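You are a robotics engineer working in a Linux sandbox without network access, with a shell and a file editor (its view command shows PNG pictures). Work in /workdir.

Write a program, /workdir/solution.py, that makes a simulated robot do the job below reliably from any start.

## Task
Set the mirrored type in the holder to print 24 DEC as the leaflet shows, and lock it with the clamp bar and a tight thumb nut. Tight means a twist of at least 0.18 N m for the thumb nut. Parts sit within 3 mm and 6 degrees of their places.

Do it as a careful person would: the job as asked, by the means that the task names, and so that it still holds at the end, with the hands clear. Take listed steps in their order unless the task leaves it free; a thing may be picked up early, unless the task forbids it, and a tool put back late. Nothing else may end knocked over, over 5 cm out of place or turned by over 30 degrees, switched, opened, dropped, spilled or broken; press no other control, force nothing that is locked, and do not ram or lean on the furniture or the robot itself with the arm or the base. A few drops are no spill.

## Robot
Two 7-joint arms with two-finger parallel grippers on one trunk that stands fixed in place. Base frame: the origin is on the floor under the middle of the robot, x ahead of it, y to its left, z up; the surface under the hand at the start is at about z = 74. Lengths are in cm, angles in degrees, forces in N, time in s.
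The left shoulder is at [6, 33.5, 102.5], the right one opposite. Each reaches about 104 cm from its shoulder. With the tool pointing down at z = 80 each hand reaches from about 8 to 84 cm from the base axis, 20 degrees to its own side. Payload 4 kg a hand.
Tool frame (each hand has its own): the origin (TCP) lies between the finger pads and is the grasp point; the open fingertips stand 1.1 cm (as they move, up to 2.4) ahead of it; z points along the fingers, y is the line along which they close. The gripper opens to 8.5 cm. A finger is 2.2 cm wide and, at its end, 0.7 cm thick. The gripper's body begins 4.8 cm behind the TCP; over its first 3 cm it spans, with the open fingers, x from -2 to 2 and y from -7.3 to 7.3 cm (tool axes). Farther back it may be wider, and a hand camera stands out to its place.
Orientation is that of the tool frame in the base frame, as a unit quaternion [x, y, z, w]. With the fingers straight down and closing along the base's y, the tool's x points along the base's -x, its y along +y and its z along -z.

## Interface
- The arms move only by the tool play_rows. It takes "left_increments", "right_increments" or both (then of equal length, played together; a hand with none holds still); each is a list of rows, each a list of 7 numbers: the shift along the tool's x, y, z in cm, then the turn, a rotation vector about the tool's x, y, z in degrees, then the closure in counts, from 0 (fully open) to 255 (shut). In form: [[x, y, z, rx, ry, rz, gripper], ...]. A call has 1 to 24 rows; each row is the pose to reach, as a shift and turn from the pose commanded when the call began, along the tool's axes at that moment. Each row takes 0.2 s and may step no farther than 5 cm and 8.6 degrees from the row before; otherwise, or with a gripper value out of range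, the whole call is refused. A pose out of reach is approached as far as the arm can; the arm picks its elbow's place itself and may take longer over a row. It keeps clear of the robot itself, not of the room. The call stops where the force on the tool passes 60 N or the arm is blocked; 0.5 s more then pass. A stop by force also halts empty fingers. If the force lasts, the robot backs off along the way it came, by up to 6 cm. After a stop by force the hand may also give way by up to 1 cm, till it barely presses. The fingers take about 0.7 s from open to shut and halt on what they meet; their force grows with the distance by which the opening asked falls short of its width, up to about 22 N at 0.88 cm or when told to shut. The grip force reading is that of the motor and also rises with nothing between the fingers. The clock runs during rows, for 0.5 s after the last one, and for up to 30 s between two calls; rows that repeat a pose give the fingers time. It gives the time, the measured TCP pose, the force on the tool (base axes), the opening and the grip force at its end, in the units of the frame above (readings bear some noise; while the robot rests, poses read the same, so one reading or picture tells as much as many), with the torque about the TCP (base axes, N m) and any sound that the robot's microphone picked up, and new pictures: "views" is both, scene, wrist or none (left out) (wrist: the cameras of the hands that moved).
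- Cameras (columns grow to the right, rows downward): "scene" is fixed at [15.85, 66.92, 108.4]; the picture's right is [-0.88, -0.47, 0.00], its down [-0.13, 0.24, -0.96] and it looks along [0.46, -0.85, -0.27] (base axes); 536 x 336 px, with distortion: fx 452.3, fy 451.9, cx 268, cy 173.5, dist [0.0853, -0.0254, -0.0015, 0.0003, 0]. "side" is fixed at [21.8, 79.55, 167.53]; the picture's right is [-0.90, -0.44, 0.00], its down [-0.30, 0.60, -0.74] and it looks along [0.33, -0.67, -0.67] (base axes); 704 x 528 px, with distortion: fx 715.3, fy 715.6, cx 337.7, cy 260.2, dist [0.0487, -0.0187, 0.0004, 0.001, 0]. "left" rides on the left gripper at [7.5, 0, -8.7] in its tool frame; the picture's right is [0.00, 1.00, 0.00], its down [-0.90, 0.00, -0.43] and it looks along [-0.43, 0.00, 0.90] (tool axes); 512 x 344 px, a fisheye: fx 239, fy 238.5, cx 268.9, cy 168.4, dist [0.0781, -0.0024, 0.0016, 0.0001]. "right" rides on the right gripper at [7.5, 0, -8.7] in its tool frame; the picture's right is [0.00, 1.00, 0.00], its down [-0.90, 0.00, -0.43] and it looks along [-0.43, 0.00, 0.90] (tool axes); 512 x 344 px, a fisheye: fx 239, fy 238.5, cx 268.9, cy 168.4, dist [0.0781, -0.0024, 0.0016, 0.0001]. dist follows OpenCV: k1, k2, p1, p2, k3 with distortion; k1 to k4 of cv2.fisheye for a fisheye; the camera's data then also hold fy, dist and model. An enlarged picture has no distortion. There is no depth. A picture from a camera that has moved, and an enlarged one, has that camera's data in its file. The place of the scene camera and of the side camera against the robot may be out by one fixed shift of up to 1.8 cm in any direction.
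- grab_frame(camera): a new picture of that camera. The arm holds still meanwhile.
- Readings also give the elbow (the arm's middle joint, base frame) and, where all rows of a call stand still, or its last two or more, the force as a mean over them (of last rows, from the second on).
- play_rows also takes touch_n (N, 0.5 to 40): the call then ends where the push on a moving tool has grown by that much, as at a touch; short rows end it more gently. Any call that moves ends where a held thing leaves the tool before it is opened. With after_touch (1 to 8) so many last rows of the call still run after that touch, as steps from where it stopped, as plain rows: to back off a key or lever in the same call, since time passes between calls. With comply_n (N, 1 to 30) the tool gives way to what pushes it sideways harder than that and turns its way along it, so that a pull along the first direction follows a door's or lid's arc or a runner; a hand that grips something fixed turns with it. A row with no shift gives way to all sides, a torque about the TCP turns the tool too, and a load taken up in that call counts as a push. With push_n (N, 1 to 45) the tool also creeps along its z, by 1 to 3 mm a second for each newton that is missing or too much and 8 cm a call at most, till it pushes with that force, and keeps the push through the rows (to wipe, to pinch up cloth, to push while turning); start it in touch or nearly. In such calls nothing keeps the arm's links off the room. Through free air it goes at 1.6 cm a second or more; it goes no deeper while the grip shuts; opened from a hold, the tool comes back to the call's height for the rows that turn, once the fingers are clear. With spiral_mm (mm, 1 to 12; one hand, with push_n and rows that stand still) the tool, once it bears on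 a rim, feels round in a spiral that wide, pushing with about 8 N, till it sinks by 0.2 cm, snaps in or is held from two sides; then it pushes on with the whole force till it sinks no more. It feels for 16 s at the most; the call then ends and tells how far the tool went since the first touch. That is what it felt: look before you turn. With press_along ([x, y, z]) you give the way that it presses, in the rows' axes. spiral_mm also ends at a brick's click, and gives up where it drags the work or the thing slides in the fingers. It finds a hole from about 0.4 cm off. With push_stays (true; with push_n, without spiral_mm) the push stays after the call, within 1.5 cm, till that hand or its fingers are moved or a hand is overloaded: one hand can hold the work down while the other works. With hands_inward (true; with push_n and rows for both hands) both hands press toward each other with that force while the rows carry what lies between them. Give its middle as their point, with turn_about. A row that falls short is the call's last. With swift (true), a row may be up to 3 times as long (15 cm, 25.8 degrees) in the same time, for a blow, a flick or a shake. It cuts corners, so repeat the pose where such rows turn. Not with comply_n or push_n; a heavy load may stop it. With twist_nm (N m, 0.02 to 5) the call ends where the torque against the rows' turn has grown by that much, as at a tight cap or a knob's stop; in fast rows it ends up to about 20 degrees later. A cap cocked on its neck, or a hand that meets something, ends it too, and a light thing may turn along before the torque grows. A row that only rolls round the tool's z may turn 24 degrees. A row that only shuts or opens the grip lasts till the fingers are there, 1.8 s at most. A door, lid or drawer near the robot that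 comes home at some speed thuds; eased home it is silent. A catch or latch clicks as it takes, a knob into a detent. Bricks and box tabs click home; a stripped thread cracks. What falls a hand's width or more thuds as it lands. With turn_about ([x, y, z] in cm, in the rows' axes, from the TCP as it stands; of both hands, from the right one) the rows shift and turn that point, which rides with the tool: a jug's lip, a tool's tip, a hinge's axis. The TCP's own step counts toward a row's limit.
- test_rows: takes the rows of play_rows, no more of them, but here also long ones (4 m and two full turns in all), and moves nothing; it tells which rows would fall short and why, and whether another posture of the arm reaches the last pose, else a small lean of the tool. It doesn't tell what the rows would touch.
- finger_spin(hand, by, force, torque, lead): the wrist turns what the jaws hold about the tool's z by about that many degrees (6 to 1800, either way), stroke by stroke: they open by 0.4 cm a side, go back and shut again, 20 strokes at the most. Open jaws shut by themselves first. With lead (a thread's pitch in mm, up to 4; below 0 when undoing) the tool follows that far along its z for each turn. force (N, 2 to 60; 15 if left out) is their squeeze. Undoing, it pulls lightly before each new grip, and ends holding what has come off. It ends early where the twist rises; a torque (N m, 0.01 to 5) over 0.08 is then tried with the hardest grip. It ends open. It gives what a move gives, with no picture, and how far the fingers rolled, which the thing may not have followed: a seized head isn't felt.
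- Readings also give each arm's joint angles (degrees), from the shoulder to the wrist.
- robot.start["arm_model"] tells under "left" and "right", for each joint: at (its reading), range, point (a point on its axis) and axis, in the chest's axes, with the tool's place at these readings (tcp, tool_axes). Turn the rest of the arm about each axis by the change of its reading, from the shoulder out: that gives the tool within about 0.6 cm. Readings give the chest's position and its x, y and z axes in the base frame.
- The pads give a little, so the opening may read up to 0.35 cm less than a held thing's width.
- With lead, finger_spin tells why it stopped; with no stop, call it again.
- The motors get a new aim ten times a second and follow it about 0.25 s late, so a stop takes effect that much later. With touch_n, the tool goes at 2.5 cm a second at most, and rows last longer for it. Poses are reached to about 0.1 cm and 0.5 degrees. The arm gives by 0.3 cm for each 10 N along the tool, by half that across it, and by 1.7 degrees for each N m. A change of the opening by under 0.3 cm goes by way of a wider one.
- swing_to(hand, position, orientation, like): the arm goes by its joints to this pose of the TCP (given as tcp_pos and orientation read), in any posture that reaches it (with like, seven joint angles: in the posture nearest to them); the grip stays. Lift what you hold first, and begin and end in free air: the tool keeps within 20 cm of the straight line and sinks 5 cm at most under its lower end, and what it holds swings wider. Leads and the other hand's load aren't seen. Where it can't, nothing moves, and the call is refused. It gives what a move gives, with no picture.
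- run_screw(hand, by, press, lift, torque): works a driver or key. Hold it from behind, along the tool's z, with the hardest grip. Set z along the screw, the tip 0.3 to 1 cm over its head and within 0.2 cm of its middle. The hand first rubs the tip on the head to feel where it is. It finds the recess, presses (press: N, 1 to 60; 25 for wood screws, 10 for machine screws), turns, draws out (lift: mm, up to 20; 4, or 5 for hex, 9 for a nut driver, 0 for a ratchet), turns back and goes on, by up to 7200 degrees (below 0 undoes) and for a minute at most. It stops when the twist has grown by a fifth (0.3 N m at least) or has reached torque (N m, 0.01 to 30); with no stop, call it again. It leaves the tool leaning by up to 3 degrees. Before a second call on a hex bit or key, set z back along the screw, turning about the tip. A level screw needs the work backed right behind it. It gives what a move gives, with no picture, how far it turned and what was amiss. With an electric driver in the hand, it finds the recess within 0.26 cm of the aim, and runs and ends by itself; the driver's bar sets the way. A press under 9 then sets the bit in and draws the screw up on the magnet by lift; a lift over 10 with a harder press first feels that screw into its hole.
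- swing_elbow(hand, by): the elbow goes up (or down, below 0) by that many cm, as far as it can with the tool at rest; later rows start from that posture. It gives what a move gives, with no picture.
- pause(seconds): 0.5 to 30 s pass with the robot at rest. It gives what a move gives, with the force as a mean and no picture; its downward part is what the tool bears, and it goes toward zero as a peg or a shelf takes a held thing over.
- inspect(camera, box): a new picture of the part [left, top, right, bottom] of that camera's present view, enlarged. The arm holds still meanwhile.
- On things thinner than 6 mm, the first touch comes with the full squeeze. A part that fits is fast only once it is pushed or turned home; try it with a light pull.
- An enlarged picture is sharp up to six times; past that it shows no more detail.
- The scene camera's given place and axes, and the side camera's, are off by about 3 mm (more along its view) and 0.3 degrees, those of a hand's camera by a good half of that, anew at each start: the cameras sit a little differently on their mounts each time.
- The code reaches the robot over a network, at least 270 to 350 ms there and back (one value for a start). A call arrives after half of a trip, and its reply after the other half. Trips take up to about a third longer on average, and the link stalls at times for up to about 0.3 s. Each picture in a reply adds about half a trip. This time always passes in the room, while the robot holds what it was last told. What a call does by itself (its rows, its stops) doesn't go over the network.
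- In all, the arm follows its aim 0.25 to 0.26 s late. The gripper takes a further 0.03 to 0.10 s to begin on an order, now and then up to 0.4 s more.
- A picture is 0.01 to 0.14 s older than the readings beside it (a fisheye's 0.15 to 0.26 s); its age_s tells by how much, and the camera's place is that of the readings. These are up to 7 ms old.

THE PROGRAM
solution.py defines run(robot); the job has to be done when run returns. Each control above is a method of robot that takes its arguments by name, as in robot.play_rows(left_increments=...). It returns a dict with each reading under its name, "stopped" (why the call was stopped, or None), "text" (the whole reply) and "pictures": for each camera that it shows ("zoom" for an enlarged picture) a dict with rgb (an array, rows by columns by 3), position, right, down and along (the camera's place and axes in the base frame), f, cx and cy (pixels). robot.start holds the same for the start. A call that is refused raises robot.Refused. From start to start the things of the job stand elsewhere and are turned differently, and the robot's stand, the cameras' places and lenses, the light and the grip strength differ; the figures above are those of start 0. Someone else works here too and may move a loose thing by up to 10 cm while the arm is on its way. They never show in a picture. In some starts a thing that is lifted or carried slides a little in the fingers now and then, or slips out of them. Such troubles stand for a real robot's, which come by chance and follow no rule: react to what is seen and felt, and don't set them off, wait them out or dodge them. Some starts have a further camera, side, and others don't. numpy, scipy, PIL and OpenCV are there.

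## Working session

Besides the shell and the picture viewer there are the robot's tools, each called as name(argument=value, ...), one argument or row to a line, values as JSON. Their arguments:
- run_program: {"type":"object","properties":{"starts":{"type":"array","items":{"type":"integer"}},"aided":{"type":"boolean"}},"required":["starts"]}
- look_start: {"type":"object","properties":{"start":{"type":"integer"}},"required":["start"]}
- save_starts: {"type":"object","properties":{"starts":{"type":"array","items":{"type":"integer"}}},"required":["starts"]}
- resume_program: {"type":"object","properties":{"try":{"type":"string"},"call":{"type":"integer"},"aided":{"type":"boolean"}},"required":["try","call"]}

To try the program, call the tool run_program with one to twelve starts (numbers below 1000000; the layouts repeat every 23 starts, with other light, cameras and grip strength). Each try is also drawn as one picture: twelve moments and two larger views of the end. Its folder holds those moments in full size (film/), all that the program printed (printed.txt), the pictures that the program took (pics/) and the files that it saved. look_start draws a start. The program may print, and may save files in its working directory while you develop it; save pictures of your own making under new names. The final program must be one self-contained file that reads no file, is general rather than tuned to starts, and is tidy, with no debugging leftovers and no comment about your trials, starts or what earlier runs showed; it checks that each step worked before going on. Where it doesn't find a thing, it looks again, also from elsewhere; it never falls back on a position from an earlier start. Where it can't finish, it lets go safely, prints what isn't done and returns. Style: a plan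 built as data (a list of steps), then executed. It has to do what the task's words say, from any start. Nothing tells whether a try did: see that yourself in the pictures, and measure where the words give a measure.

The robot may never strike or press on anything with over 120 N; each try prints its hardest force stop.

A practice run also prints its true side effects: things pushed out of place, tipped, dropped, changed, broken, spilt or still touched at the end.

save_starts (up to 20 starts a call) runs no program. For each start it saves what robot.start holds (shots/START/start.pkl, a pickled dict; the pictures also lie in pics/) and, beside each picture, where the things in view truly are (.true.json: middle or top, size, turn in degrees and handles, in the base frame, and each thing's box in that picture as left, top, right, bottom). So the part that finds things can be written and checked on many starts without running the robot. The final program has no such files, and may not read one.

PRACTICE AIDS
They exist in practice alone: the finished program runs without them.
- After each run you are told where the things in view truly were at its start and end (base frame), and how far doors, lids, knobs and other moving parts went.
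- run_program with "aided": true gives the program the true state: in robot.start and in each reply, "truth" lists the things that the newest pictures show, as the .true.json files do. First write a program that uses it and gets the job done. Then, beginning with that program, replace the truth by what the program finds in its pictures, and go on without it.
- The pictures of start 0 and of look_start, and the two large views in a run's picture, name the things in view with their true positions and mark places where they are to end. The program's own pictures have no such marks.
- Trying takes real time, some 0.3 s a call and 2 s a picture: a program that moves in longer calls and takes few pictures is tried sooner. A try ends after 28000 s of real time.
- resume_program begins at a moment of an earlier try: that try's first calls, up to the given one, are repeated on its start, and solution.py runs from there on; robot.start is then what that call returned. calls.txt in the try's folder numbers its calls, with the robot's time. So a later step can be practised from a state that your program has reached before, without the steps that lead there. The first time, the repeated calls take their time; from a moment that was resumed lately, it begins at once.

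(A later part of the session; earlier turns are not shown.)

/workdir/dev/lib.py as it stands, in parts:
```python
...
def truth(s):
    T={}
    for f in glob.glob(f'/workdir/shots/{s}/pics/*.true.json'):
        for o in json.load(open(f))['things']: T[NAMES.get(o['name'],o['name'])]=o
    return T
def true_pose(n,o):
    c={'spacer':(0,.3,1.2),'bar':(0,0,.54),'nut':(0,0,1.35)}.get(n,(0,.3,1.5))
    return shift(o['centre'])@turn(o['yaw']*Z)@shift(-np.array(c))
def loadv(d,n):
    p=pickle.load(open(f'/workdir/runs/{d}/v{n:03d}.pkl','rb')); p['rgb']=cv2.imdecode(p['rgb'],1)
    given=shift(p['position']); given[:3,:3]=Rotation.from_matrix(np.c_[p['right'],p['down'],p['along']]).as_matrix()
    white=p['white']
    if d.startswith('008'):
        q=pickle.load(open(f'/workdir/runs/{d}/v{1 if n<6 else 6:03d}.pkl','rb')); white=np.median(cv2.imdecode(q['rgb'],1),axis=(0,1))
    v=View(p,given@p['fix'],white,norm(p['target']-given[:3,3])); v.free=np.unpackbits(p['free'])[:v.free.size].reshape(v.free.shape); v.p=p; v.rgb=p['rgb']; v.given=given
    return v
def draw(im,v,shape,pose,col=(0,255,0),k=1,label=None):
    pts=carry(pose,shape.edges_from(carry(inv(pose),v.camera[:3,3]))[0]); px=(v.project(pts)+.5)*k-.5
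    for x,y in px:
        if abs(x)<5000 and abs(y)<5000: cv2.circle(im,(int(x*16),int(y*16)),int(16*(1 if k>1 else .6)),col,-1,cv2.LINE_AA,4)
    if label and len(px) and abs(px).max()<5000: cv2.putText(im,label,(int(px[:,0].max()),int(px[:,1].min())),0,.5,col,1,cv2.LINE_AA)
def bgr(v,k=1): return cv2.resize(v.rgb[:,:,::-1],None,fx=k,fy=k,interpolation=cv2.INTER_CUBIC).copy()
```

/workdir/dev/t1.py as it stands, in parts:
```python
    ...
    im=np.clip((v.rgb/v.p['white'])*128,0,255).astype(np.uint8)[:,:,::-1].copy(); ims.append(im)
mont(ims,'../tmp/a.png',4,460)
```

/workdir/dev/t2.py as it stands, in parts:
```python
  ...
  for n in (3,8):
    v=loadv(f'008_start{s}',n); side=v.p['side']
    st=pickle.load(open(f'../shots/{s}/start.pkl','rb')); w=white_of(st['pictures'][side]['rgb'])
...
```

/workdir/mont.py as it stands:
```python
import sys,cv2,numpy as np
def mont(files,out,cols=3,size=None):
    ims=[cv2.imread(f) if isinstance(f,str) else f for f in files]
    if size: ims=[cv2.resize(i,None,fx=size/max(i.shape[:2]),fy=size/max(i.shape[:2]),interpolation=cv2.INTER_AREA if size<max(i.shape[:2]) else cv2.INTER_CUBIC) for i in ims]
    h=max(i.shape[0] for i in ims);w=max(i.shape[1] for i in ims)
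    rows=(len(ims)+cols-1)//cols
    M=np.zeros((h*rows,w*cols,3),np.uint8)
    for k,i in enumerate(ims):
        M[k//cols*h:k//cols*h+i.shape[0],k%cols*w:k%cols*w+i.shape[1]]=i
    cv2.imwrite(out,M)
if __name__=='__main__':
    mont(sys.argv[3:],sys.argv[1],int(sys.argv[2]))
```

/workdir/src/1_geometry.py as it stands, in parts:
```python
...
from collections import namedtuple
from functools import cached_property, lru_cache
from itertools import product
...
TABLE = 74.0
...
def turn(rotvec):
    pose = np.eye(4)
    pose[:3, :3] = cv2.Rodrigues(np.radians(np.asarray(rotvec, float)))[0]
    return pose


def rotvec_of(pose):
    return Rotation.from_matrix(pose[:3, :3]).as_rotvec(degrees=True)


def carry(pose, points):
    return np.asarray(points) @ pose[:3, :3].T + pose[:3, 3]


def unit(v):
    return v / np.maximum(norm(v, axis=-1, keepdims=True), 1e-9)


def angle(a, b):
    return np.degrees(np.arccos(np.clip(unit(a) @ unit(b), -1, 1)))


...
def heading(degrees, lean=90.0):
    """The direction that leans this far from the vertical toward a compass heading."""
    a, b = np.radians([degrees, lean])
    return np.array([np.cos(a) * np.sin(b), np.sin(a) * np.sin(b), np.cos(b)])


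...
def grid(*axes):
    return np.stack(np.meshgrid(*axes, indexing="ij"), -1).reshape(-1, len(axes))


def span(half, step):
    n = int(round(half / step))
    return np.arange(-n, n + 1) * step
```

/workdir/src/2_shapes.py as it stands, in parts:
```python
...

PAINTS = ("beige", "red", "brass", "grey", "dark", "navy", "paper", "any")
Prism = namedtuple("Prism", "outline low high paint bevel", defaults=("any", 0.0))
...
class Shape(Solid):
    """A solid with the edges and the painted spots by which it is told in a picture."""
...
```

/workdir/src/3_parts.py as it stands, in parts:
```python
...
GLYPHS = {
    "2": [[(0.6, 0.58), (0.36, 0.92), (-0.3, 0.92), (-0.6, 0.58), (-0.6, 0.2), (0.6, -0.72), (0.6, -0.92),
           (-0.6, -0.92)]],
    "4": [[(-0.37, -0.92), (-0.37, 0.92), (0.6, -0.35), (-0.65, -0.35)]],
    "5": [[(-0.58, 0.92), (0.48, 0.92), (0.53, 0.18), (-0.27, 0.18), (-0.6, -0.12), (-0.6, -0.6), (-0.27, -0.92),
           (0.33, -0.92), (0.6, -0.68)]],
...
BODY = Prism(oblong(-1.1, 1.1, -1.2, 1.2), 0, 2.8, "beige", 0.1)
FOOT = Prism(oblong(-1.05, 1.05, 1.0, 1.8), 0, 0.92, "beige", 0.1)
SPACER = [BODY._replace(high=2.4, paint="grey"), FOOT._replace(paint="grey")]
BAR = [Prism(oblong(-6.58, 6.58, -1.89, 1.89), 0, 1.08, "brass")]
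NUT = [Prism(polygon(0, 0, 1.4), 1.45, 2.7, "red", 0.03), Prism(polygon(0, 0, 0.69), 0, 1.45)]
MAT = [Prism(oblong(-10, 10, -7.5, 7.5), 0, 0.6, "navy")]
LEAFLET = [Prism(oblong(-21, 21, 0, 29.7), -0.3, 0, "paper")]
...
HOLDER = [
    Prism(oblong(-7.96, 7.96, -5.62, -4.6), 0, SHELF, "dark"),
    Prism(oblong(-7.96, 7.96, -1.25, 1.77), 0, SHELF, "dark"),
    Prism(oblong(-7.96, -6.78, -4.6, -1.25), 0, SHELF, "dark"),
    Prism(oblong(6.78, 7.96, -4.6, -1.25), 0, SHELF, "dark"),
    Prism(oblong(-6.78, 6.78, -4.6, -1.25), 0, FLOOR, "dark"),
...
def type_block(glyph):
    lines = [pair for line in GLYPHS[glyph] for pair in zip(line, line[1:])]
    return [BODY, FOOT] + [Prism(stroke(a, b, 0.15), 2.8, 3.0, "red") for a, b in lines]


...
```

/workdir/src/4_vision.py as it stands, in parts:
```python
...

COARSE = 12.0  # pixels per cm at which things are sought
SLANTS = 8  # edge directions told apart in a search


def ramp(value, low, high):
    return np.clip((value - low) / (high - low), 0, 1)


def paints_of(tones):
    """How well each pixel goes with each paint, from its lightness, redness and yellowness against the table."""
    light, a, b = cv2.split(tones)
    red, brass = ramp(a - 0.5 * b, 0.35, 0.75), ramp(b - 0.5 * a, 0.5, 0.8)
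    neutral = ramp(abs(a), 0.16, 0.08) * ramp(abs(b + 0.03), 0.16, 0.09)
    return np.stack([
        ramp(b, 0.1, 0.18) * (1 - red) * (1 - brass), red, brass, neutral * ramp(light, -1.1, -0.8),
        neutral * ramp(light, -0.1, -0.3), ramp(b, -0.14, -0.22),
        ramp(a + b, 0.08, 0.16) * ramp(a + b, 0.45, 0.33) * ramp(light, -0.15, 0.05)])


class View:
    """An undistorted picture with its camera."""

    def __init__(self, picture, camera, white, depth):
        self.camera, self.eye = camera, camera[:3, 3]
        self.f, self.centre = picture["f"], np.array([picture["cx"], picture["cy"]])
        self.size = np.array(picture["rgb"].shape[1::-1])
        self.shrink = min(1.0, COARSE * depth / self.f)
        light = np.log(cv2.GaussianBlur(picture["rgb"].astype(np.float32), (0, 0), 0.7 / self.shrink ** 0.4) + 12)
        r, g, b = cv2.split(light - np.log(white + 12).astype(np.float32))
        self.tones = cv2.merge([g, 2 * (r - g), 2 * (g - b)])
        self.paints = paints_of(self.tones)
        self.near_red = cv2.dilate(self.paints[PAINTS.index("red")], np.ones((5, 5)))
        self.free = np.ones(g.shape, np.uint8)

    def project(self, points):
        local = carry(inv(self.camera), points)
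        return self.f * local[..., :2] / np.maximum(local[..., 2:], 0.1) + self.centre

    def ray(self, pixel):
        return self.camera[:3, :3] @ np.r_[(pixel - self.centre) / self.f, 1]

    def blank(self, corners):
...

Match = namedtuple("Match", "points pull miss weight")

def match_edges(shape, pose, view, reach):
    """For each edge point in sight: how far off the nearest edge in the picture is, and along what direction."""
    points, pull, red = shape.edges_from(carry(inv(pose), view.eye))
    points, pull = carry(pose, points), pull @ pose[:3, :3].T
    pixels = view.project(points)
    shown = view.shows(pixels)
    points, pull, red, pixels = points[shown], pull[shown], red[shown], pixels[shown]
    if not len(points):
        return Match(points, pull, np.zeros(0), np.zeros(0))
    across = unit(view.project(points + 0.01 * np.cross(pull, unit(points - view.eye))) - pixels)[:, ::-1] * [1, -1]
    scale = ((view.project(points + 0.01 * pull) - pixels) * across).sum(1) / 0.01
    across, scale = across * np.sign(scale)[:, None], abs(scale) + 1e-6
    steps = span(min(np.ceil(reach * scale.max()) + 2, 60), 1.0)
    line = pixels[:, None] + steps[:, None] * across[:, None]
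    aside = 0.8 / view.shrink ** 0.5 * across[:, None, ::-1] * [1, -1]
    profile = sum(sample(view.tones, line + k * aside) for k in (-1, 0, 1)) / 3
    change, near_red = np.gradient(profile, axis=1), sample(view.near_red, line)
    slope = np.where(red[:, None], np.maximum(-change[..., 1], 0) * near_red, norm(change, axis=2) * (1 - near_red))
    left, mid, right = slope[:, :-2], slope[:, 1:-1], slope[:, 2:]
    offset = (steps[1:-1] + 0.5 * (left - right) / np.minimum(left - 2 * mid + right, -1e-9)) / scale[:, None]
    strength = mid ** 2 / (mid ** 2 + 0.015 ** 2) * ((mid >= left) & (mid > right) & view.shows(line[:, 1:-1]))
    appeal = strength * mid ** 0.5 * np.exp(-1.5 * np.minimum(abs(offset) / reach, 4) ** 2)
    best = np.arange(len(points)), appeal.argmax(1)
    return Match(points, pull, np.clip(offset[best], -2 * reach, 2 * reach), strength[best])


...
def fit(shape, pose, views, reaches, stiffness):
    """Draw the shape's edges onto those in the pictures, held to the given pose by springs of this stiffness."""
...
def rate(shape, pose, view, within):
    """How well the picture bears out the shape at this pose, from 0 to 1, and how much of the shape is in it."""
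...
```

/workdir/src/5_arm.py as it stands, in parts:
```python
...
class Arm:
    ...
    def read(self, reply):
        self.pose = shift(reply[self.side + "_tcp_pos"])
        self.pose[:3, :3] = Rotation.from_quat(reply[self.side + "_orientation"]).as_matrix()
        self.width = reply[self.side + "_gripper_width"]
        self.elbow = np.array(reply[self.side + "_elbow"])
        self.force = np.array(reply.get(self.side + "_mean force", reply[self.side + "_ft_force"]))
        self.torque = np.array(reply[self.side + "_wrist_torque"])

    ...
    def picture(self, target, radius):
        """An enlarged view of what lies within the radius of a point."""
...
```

View /workdir/tmp/a.png

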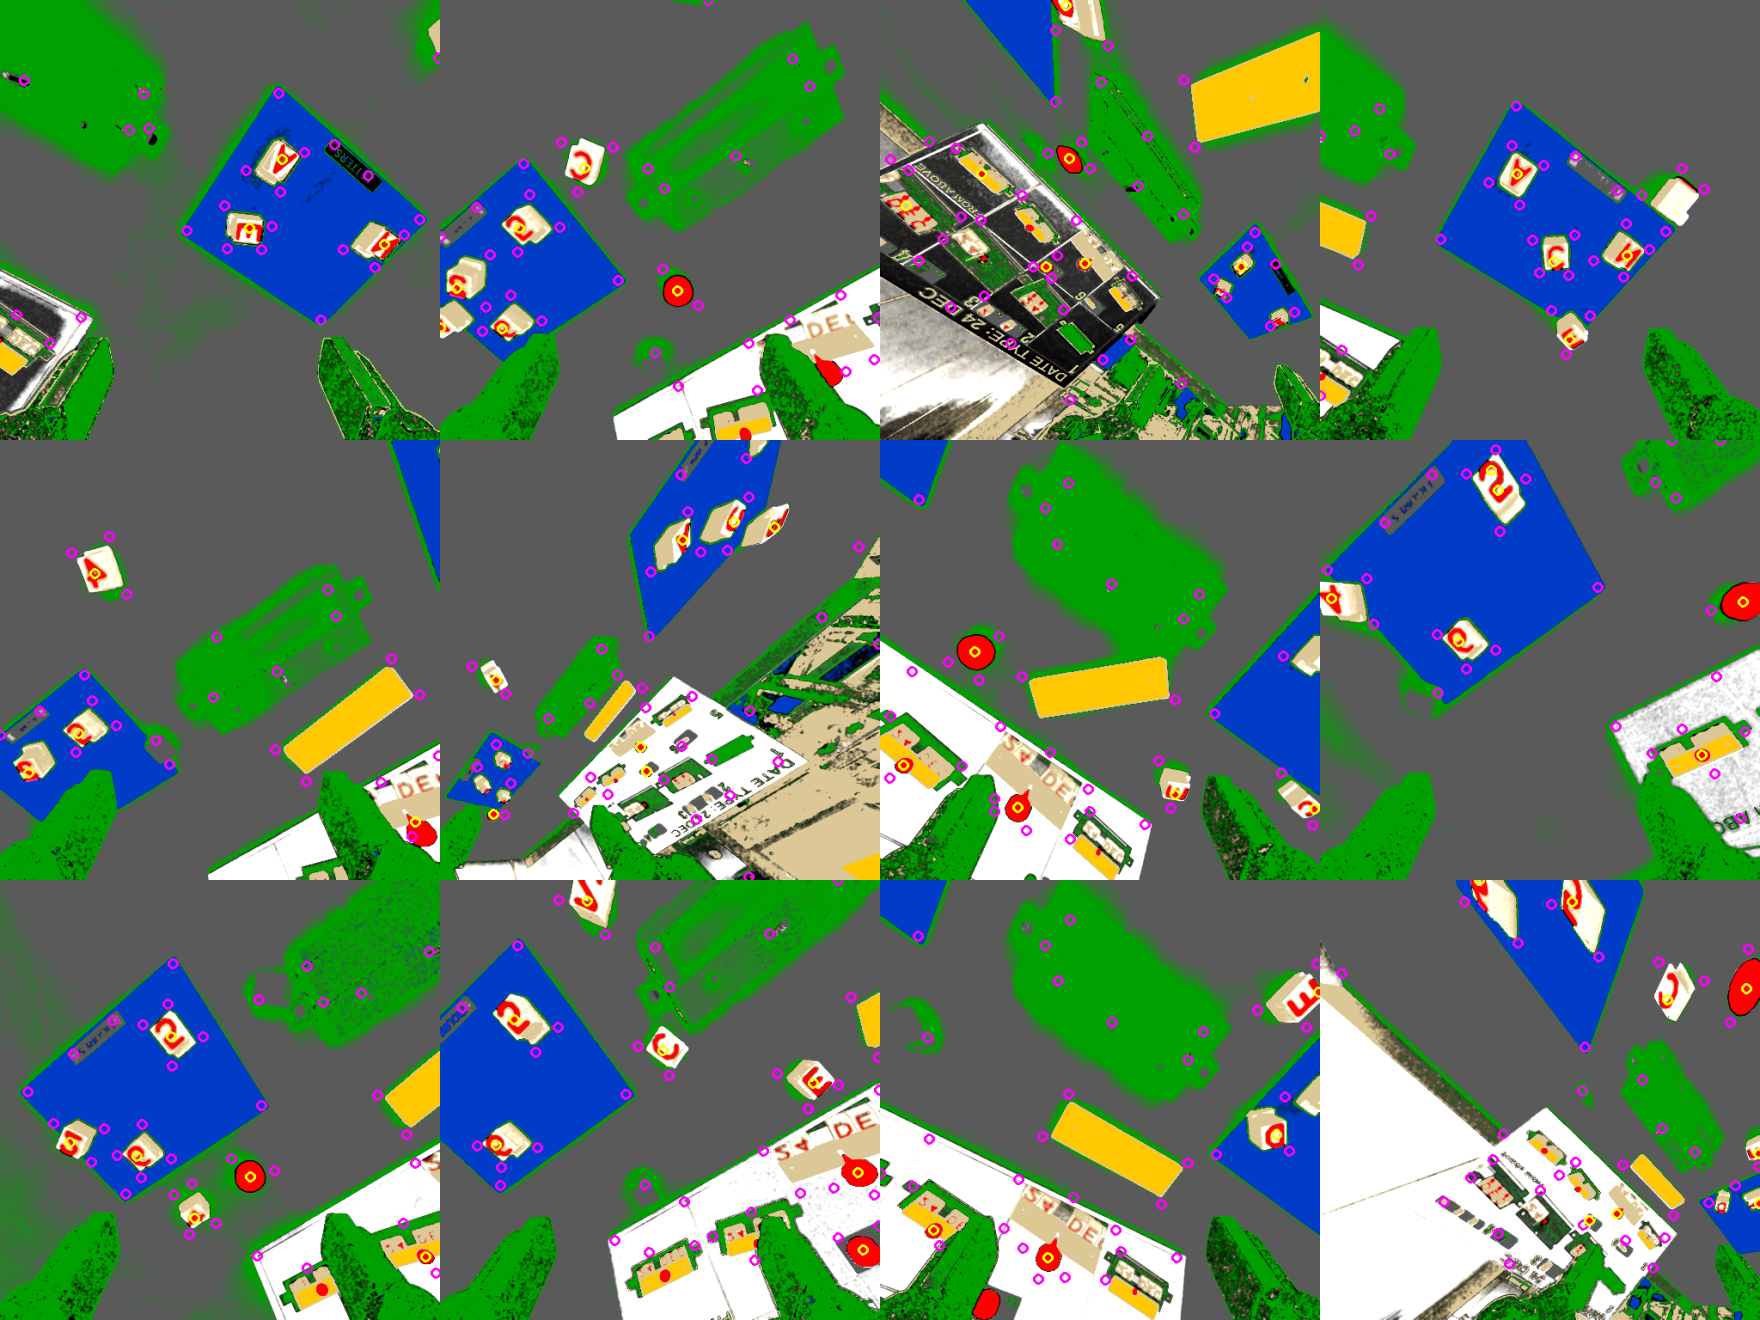

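```bash
cd /workdir && python - <<'EOF'
s=open('src/4_vision.py').read()
a=s.index('COARSE ='); b=s.index('Match = namedtuple')
new='''SLANTS = 8  # edge directions told apart in a search


def ramp(value, low, high):
    return np.clip((value - low) / (high - low), 0, 1)


def blur(image, sigma):
    return cv2.GaussianBlur(image.astype(np.float32), (0, 0), sigma)


def sample(image, pixels):
    pixels = np.asarray(pixels, np.float32)
    return cv2.remap(image, pixels[..., 0], pixels[..., 1], cv2.INTER_LINEAR, borderMode=cv2.BORDER_REPLICATE)


def paints_of(tones):
    """How well each pixel goes with each paint, from its lightness, redness and yellowness against the table."""
    light, a, b = cv2.split(tones)
    red, brass = ramp(a - 0.5 * b, 0.35, 0.75), ramp(b - 0.5 * a, 0.5, 0.8)
    neutral = ramp(abs(a), 0.16, 0.08) * ramp(abs(b + 0.03), 0.16, 0.09)
    beige = ramp(b, 0.1, 0.18) * (1 - red) * (1 - brass)
    paper = np.maximum(ramp(b, 0.04, 0.08) * ramp(b, 0.24, 0.18) * ramp(light, -0.15, 0.05), ramp(light, 0.25, 0.35))
    return np.stack([beige, red, brass, neutral * ramp(light, -1.1, -0.8), neutral * ramp(light, -0.1, -0.3),
                     ramp(b, -0.14, -0.22), paper])


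def edges_of(tones):
    """Each pixel's edge, as a complex number: its strength from 0 to 1 and twice its direction."""
    slope = (cv2.Sobel(tones, -1, 1, 0) + 1j * cv2.Sobel(tones, -1, 0, 1)) / 8
    return (slope ** 2).sum(2) / ((abs(slope) ** 2).sum(2) + 0.025 ** 2)


class View:
    """An undistorted picture with its camera."""

    def __init__(self, picture, camera, white, target):
        rgb = picture["rgb"]
        self.camera, self.eye, self.target = camera, camera[:3, 3], target
        self.f, self.centre = picture["f"], np.array([picture["cx"], picture["cy"]])
        self.size = np.array(rgb.shape[1::-1])
        self.scale = self.f / norm(target - self.eye)
        self.grain = max(0.7, 0.25 * self.scale ** 0.4)
        light = np.log((blur(rgb, self.grain) + 12) / (white + 12)).astype(np.float32)
        r, g, b = cv2.split(np.where(rgb >= 250, light.max(2, keepdims=True), light))
        self.tones = cv2.merge([g, 2 * (r - g), 2 * (g - b)])
        self.paints = paints_of(self.tones)
        self.near_red = cv2.dilate(self.paints[PAINTS.index("red")], np.ones((5, 5)))
        self.free = np.ones(g.shape, np.uint8)
        self.coarse = {}

    def project(self, points):
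        local = carry(inv(self.camera), points)
        return self.f * local[..., :2] / np.maximum(local[..., 2:], 0.1) + self.centre

    def spot(self, pixel, height):
        """The point at this height that a pixel shows."""
        ray = self.camera[:3, :3] @ np.r_[(pixel - self.centre) / self.f, 1]
        return self.eye + ray * (height - self.eye[2]) / min(ray[2], -1e-3)

    def blank(self, corners):
        """Leave out the part of the picture that a convex body covers."""
        pixels = np.clip(self.project(corners), -2e4, 2e4).astype(np.int32)
        cv2.fillConvexPoly(self.free, cv2.convexHull(pixels), 0)

    def shows(self, pixels):
        cell = np.clip(np.round(pixels).astype(int), 0, self.size - 1)
        return ((pixels > 3) & (pixels < self.size - 4)).all(-1) & (self.free[cell[..., 1], cell[..., 0]] > 0)

    def cues(self, cell):
        """Maps, from -1 to 1 and in cells of this size, of each paint and each slant of edge; 0 where hidden."""
        if cell not in self.coarse:
            zoom = min(1.0, 1 / (cell * self.scale))
            tones, free, *paints = (cv2.resize(image, None, fx=zoom, fy=zoom, interpolation=cv2.INTER_AREA)
                                    for image in (self.tones, self.free, *self.paints))
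            edge, seen = edges_of(tones), cv2.erode(free, np.ones((3, 3)), borderValue=0)
            edges = [abs(edge) * ramp(np.cos(np.angle(edge) - 2 * np.pi * k / SLANTS), 0.5, 0.9) for k in range(SLANTS)]
            self.coarse[cell] = zoom, np.stack([(2 * blur(m, 0.8) - 1) * seen for m in paints + edges])
        return self.coarse[cell]


def patches(view, paint, thickness, area):
    """The middles of the patches of a paint that are at least so thick and so large."""
    mask = (view.paints[PAINTS.index(paint)] > 0.5) * view.free
    mask = cv2.morphologyEx(mask, cv2.MORPH_OPEN, np.ones((int(thickness * view.scale) | 1,) * 2))
    _, _, stats, middles = cv2.connectedComponentsWithStats(mask)
    middles = middles[1:][stats[1:, cv2.CC_STAT_AREA] > area * view.scale ** 2]
    return [view.spot(middle, TABLE + 2.5) for middle in middles]


def grey_squares(view, side=2.3, cell=0.16):
    """The middles of the grey, about level squares in a picture: the spacer's top is one."""
    axis = span(min(26, 400 / view.scale), cell)
    plan = (grid(axis, axis, [0]) + [*view.target[:2], TABLE + 2.6]).reshape(len(axis), len(axis), 3)
    pixels = view.project(plan)
    edge = edges_of(sample(blur(view.tones, 0.4 * cell * view.scale), pixels)) * view.shows(pixels)
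    cells = span(side, cell) + 1j * span(side, cell)[:, None]
    squareness = 0
    for slant in np.exp(1j * np.radians(np.arange(0, 90, 10))):
        sides = []
        for normal in slant * 1j ** np.arange(4):
            local = cells / normal
            kernel = np.exp(-0.5 * ((local.real - side / 2) / 0.15) ** 2) * (abs(local.imag) < 0.42 * side)
            sides.append(np.maximum(cv2.filter2D((edge / normal ** 2).real, -1, kernel / kernel.sum()), 0) ** 0.5)
        squareness = np.maximum(squareness, np.mean(sides, 0))
    heat = squareness * blur(sample(view.paints[PAINTS.index("grey")], pixels), 0.4 / cell)
    return list(plan[(heat == cv2.dilate(heat, np.ones((13, 13)))) & (heat > 0.42)])


def search(shape, view, point, paint, turns, spread, cell):
    """Score the shape in each turn, resting on the table with its paint near the line of sight to the point.

    Gives each turn's best score and pose.
    """
    ray = unit(point - view.eye)
    facing = np.einsum("ijk,ok->oij", shape.normals, -ray @ turns)
    edge_shown = ((facing > 0.05) & shape.bare).any(2) & ((facing.prod(2) < 0) | ~shape.smooth) & ~shape.red
    spot_shown = -ray @ turns @ shape.spot_normals.T > 0.25
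    cue = spot_shown & (shape.spot_paints == PAINTS.index(paint))
    useful = cue.sum(1) >= 0.25 * cue.sum(1).max()
    turns, cue, shown = turns[useful], cue[useful], np.c_[spot_shown, edge_shown][useful]
    middle = np.einsum("oij,oj->oi", turns, cue @ shape.spots / cue.sum(1, keepdims=True))
    height = TABLE + 0.2 - (turns[:, 2] @ shape.hull.T).min(1) + middle[:, 2]
    origins = view.eye + ray * ((height - view.eye[2]) / ray[2])[:, None] - middle
    axes = view.camera[:3, :3]
    points = (np.vstack([shape.spots, shape.points]) @ turns.transpose(0, 2, 1) + (origins - view.eye)[:, None]) @ axes
    along = np.cross(shape.normals[:, 0], shape.normals[:, 1]) @ turns.transpose(0, 2, 1) @ axes
    rims = points[:, len(shape.spots):]
    along = along[..., :2] - along[..., 2:] * rims[..., :2] / rims[..., 2:]
    slants = np.round(np.arctan2(along[..., 0], -along[..., 1]) * SLANTS / np.pi).astype(int) % SLANTS
    layers = np.c_[np.tile(shape.spot_paints, (len(turns), 1)), len(view.paints) + slants][shown]
    zoom, cues = view.cues(cell)
    lens = np.diag([view.f * zoom, view.f * zoom, 1])
    lens[:2, 2] = (view.centre + 0.5) * zoom
    points, firsts = (lens @ points[shown].T).astype(np.float32, order="C"), np.cumsum(shown.sum(1)) - shown.sum(1)
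    offsets, scores = grid(span(spread, 2 * cell), span(spread, 2 * cell), [0]), []
    for offset in (offsets @ axes @ lens.T).astype(np.float32):
        moved = points + offset[:, None]
        column, row = (np.clip(moved[k] / np.maximum(moved[2], 0.1), 0, cues.shape[2 - k] - 1).astype(int) for k in (0, 1))
        scores.append(np.add.reduceat(cues.take((layers * cues.shape[1] + row) * cues.shape[2] + column), firsts))
    poses = np.tile(np.eye(4), (len(turns), 1, 1))
    poses[:, :3, :3], poses[:, :3, 3] = turns, origins + offsets[np.argmax(scores, 0)]
    return np.max(scores, 0) / (shown.sum(1) + 20), poses


'''
s=s[:a]+new+s[b:]
s=s.replace("aside = 0.8 / view.shrink ** 0.5 * across","aside = 1.5 * view.grain * across")
open('src/4_vision.py','w').write(s)
s=open('dev/lib.py').read()
s=s.replace("white,norm(p['target']-given[:3,3]))","white,p['target'])")
open('dev/lib.py','w').write(s)
EOF
sed -i 's/import cached_property, lru_cache/import lru_cache/' src/1_geometry.py
cat > dev/t3.py <<'EOF'
from lib import *
ims=[]
for s,n in [(8,3),(8,8),(8,7),(4,3),(4,8),(4,7),(1,3),(1,8),(2,8),(6,8),(11,3),(11,8)]:
    v=loadv(f'008_start{s}',n)
    im=bgr(v); t=time.time()
    for pts,c in((grey_squares(v),(255,0,255)),(patches(v,'red',0,.3),(0,255,255)),(patches(v,'dark',4,40),(0,255,0)),(patches(v,'navy',2,60),(255,128,0)),(patches(v,'beige',1,2),(255,255,255)),(patches(v,'brass',1,12),(0,0,255))):
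        for r in pts:
            x,y=v.project(r); cv2.circle(im,(int(x),int(y)),5,c,2)
    print(round(time.time()-t,2),end=' ')
    ims.append(im)
mont(ims,'../tmp/a.png',4,440)
EOF
cd dev && python t3.py
```

```text
0.49 0.53 0.51 0.5 0.48 0.55 0.55 0.51 0.52 0.51 0.55 0.47 
```

View /workdir/tmp/a.png

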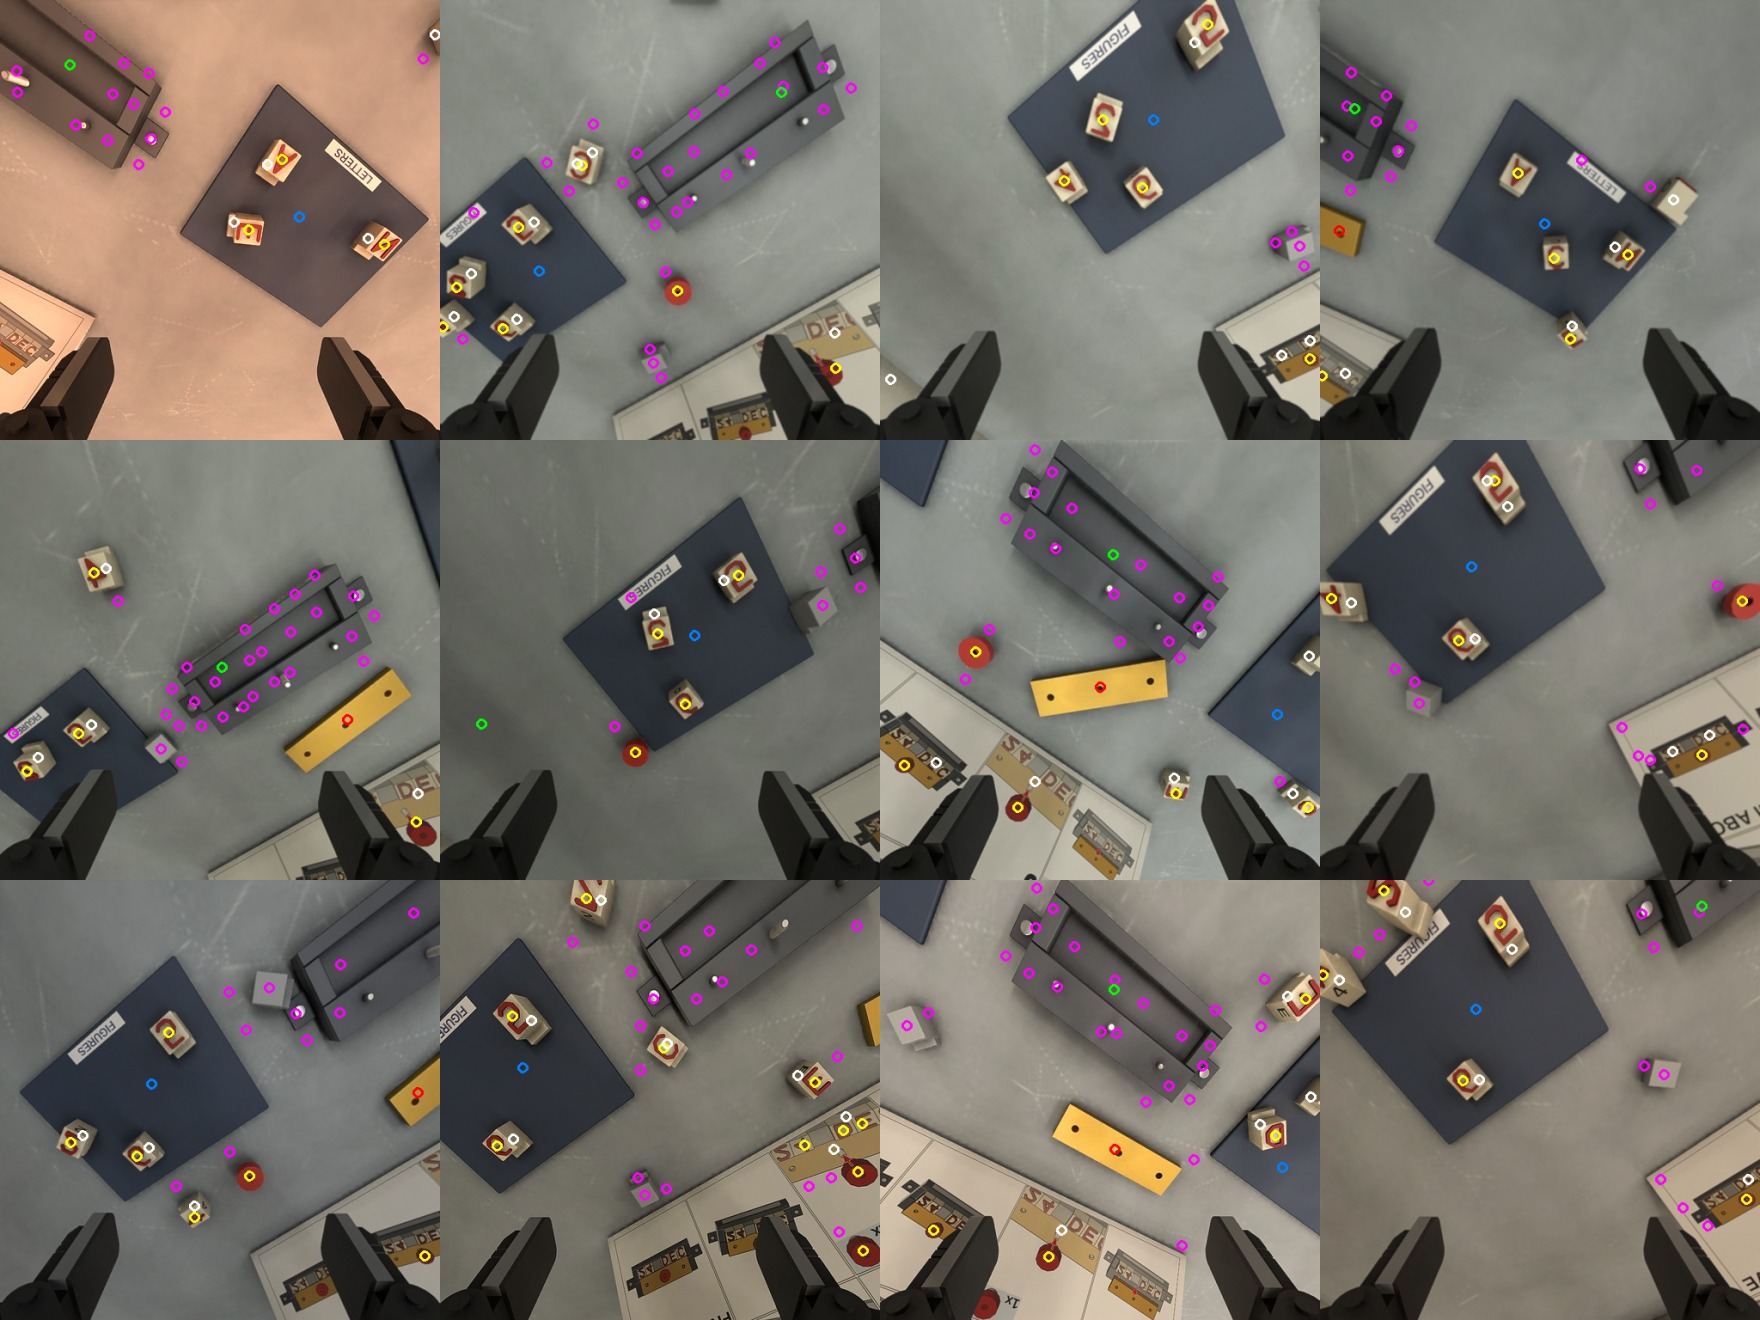

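```bash
cd /workdir && python - <<'EOF'
s=open('src/4_vision.py').read()
s=s.replace('''neutral * ramp(light, -1.1, -0.8), neutral * ramp(light, -0.1, -0.3),
                     ramp(b, -0.14, -0.22), paper])''','''grey, ramp(b, -0.14, -0.22), paper])''')
s=s.replace("neutral = ramp(abs(a), 0.16, 0.08) * ramp(abs(b + 0.03), 0.16, 0.09)","grey = ramp(abs(a), 0.16, 0.08) * ramp(abs(b + 0.03), 0.16, 0.09)")
s=s.replace('''    return list(plan[(heat == cv2.dilate(heat, np.ones((13, 13)))) & (heat > 0.42)])
''','''    peaks = (heat == cv2.dilate(heat, np.ones((13, 13)))) & (heat > 0.5)
    return list(plan[peaks][np.argsort(-heat[peaks])])


def busiest_grey(view, cell=0.2):
    """Where grey things show the most edges: the holder, if it is in the picture."""
    zoom, cues = view.cues(cell)
    heat = blur((cues[-SLANTS:].max(0) > -0.3) * np.maximum(cues[PAINTS.index("grey")], 0) * (cues[0] < 0), 3.5 / cell)
    return [view.spot(np.array(cv2.minMaxLoc(heat)[3]) / zoom, TABLE + 2)] if heat.max() > 0.1 else []
''')
s=s.replace("0.42 * side)\n            sides.append(np.maximum(cv2.filter2D((edge / normal ** 2).real, -1, kernel / kernel.sum()), 0) ** 0.5)","0.42 * side)\n            sides.append(np.maximum(cv2.filter2D((edge / normal ** 2).real, -1, kernel / kernel.sum()), 0) ** 0.4)")
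open('src/4_vision.py','w').write(s)
s=open('src/2_shapes.py').read()
s=s.replace('"grey", "dark", "navy"','"grey", "navy"')
open('src/2_shapes.py','w').write(s)
s=open('src/3_parts.py').read()
s=s.replace('"dark"','"grey"')
open('src/3_parts.py','w').write(s)
EOF
cat > src/6_scene.py <<'EOF'
# ---------------------------------------------------------------- finding things

def turns_of(rests, yaws):
    return np.array([(turn(yaw * Z) @ turn(rest))[:3, :3] for rest in rests for yaw in yaws])


UPRIGHT = [0 * Z]
LEANING = [16 * heading(way) for way in range(0, 360, 90)]
LYING = [90 * Y, -90 * Y, 90 * X, -108 * X]
ANY_WAY_UP = turns_of(UPRIGHT + LEANING + LYING + [180 * X], range(0, 360, 12))
BLANK = "unread block"
PRISMS = {**{glyph: type_block(glyph) for glyph in GLYPHS}, BLANK: [BODY, FOOT], "spacer": SPACER, "nut": NUT,
          "bar": BAR, "holder": HOLDER, "mat": MAT, "leaflet": LEAFLET}
PITCH = {"bar": 0.5, "holder": 0.6, "mat": 1.2, "leaflet": 2.0}
SHAPES = {name: Shape(prisms, PITCH.get(name, 0.25)) for name, prisms in PRISMS.items()}

Kind = namedtuple("Kind", "names paint clues turns spread cell least")
KINDS = [
    Kind([*GLYPHS, "nut"], "red", lambda view: patches(view, "red", 0, 0.3), ANY_WAY_UP, 0.16, 0.08, 0.3),
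    Kind(["spacer"], "grey", grey_squares, ANY_WAY_UP, 0.8, 0.1, 0.3),
    Kind(["bar"], "brass", lambda view: patches(view, "brass", 0.8, 10),
         turns_of(UPRIGHT + [90 * X], range(0, 180, 4)), 2.4, 0.15, 0.3),
    Kind([BLANK], "beige", lambda view: patches(view, "beige", 1.4, 3), ANY_WAY_UP, 0.5, 0.1, 0.3),
    Kind(["holder"], "grey", busiest_grey, turns_of(UPRIGHT, range(0, 360, 4)), 4.0, 0.2, 0.3),
    Kind(["mat"], "navy", lambda view: patches(view, "navy", 2, 100), turns_of(UPRIGHT, range(0, 180, 4)), 6, 0.3, 0.3),
    Kind(["leaflet"], "paper", lambda view: [view.target], turns_of([63 * X], range(-120, -59, 3)), 18, 0.5, 0.2),
]
Sighting = namedtuple("Sighting", "name pose quality share")


def recognise(kind, view, point):
    """The thing of this kind that best explains what the picture shows at the point."""
    guesses = []
    for name in kind.names:
        scores, poses = search(SHAPES[name], view, point, kind.paint, kind.turns, kind.spread, kind.cell)
        guesses += [(score, name, pose) for score, pose in zip(scores, poses)]
    tried, sightings = [], []
    for score, name, pose in sorted(guesses, key=lambda guess: -guess[0])[:60]:
        if len(tried) < 5 and all(name != n or norm(rotvec_of(pose @ inv(p))) > 40 for n, p in tried):
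            tried.append((name, pose))
            shape = SHAPES[name]
            stiffness = np.diag([0, 0, 0.3] + [shape.radius ** 3 * 0.1] * 2 + [0])
            pose = fit(shape, pose, [view], kind.cell * np.array([4, 3, 2, 2, 1.5, 1.2]), stiffness)
            sightings.append(Sighting(name, pose, *rate(shape, pose, view, 0.7 * kind.cell)))
    return sorted(sightings, key=lambda sighting: -sighting.quality)
EOF
cat > dev/t4.py <<'EOF'
from lib import *
s=int(sys.argv[1]); ks=[int(k) for k in sys.argv[2].split(',')]; ns=[int(k) for k in sys.argv[3].split(',')]
T=truth(s); ims=[]
for n in ns:
    v=loadv(f'008_start{s}',n); im=bgr(v,2)
    for k in ks:
        kind=KINDS[k]
        for pt in kind.clues(v)[:3 if k==1 else 20]:
            if k<6 and (pt[0]>84 or abs(pt[1])>60 or pt[0]<25): continue
            t=time.time(); S=recognise(kind,v,pt); b=S[0]; c=carry(b.pose,SHAPES[b.name].middle)
            err=''
            if b.name in T and b.name!='leaflet':
                d=inv(true_pose(b.name,T[b.name]))@b.pose; err=f"err {(c-carry(true_pose(b.name,T[b.name]),SHAPES[b.name].middle)).round(1)} {rotvec_of(d).round()} t{T[b.name]['tilt']}"
            print(n,b.name,c.round(1),rotvec_of(b.pose).round() if k>3 else '','q%.2f s%.2f'%(b.quality,b.share),[(x.name,round(float(x.quality),2)) for x in S[1:3]],err,'%.1fs'%(time.time()-t))
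            if b.quality>.15: draw(im,v,SHAPES[b.name],b.pose,k=2,label=b.name)
    ims.append(im)
mont(ims,'../tmp/a.png',2,900)
EOF
cd dev && python t4.py 4 0,1,2,3 2,3,7,8
```

```text
2 N [65.1 23.5 75.8]  q0.48 s1.00 [('5', 0.33), ('D', 0.28)] err [-0.2 -0.  -0.3] [4. 0. 1.] t0 0.7s
2 E [75.  25.1 75.7]  q0.41 s1.00 [('C', 0.33), ('5', 0.33)] err [-0.1 -0.1 -0.4] [-1. -0.  0.] t0 0.6s
2 unread block [59.  24.  75.3]  q0.75 s0.62 [('unread block', 0.74), ('unread block', 0.73)]  0.3s
2 unread block [65.2 23.5 75.7]  q0.59 s1.00 [('unread block', 0.54), ('unread block', 0.49)]  0.2s
2 unread block [75.  25.1 75.7]  q0.51 s1.00 [('unread block', 0.44), ('unread block', 0.43)]  0.2s
3 A [65.2 11.5 75.7]  q0.48 s1.00 [('4', 0.35), ('4', 0.18)] err [-0.1 -0.  -0.4] [2. 0. 0.] t0 0.5s
3 N [64.8 23.5 76.1]  q0.37 s1.00 [('N', 0.34), ('E', 0.23)] err [-0.5 -0.  -0. ] [ -0. -26. 174.] t0 0.5s
3 C [69.  18.5 75.7]  q0.48 s1.00 [('6', 0.27), ('D', 0.24)] err [-0.1  0.1 -0.4] [-2.  1.  5.] t0 0.4s
3 E [75.1 25.3 75.7]  q0.40 s1.00 [('C', 0.39), ('5', 0.33)] err [-0.   0.1 -0.4] [-1.  0.  2.] t0 0.6s
3 spacer [69.2  1.5 75.7]  q0.67 s1.00 [('spacer', 0.63), ('spacer', 0.57)] err [-2.3 23.5  0.2] [ 13.  12. -91.] t20 0.4s
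3 spacer [68.8 -2.9 75.3]  q0.61 s0.93 [('spacer', 0.59), ('spacer', 0.57)] err [-2.7 19.1 -0.2] [ 2. 90.  1.] t20 0.3s
3 spacer [71.7 -0.5 75.4]  q0.67 s1.00 [('spacer', 0.59), ('spacer', 0.59)] err [ 0.2 21.5 -0.1] [178.  -2.   1.] t20 0.3s
3 bar [80.3 -3.  74.7]  q0.24 s0.46 [('bar', 0.2), ('bar', 0.19)] err [-0.2  1.6  0.2] [  -0.    0. -172.] t0 0.3s
3 unread block [58.7 24.4 75.3]  q0.76 s1.00 [('unread block', 0.6), ('unread block', 0.55)]  0.2s
7 5 [ 65.3 -26.4  75.7]  q0.57 s1.00 [('6', 0.48), ('C', 0.31)] err [ 0.   0.1 -0.4] [ 1. -0.  2.] t0 0.5s
7 2 [ 64.6 -33.9  75.7]  q0.60 s1.00 [('5', 0.35), ('E', 0.34)] err [-0.1 -0.  -0.4] [ 0.  0. -3.] t0 0.5s
7 6 [ 71.9 -35.5  75.7]  q0.52 s1.00 [('C', 0.43), ('E', 0.37)]  0.5s
7 nut [ 73.5 -42.9  75.5]  q0.62 s1.00 [('nut', 0.59), ('nut', 0.58)] err [-0.2  0.2  0.2] [ 2. -1. 62.] t0 0.5s
7 spacer [ 69.8 -18.1  75.4]  q0.47 s1.00 [('spacer', 0.42), ('spacer', 0.41)] err [-1.7  3.9 -0.1] [  6. 173.   8.] t20 0.3s
7 spacer [ 71.4 -22.1  75.6]  q0.80 s1.00 [('spacer', 0.66), ('spacer', 0.62)] err [-0.1 -0.1  0.1] [  0. -18.   0.] t20 0.3s
7 spacer [ 66.8 -17.2  75.5]  q0.39 s0.97 [('spacer', 0.39), ('spacer', 0.38)] err [-4.7  4.8  0. ] [-73. -95.  66.] t20 0.3s
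8 4 [ 55.6 -15.1  75.7]  q0.65 s1.00 [('A', 0.27), ('6', 0.22)] err [0.  0.2 0.2] [ 1.  2. -1.] t0 0.5s
8 5 [ 65.2 -26.5  75.7]  q0.49 s1.00 [('6', 0.43), ('C', 0.32)] err [-0.1  0.  -0.4] [ 2. -1.  2.] t0 0.5s
8 2 [ 64.6 -33.9  75.8]  q0.44 s1.00 [('E', 0.3), ('E', 0.3)] err [-0.1 -0.  -0.3] [1. 1. 1.] t0 0.5s
8 spacer [ 71.4 -21.8  75.3]  q0.62 s1.00 [('spacer', 0.61), ('spacer', 0.59)] err [-0.1  0.2 -0.2] [ 1. 78. -2.] t20 0.3s
8 spacer [69.2  0.7 75.7]  q0.64 s1.00 [('spacer', 0.61), ('spacer', 0.6)] err [-2.3 22.7  0.2] [-6. 16.  1.] t20 0.3s
8 spacer [ 69.2 -15.5  75.6]  q0.67 s1.00 [('spacer', 0.53), ('spacer', 0.52)] err [-2.3  6.5  0.1] [ -6. -13.  -3.] t20 0.3s
8 bar [80.4 -4.7 74.5]  q0.81 s1.00 [('bar', 0.62), ('bar', 0.14)] err [-0.1 -0.1  0. ] [ -0.  -0. 179.] t0 0.3s
8 unread block [ 55.6 -15.1  75.6]  q0.69 s1.00 [('unread block', 0.55), ('unread block', 0.47)]  0.2s
8 unread block [ 65.2 -26.5  75.7]  q0.59 s1.00 [('unread block', 0.58), ('unread block', 0.46)]  0.2s
8 unread block [ 64.5 -33.9  75.6]  q0.48 s1.00 [('unread block', 0.45), ('unread block', 0.44)]  0.2s
```

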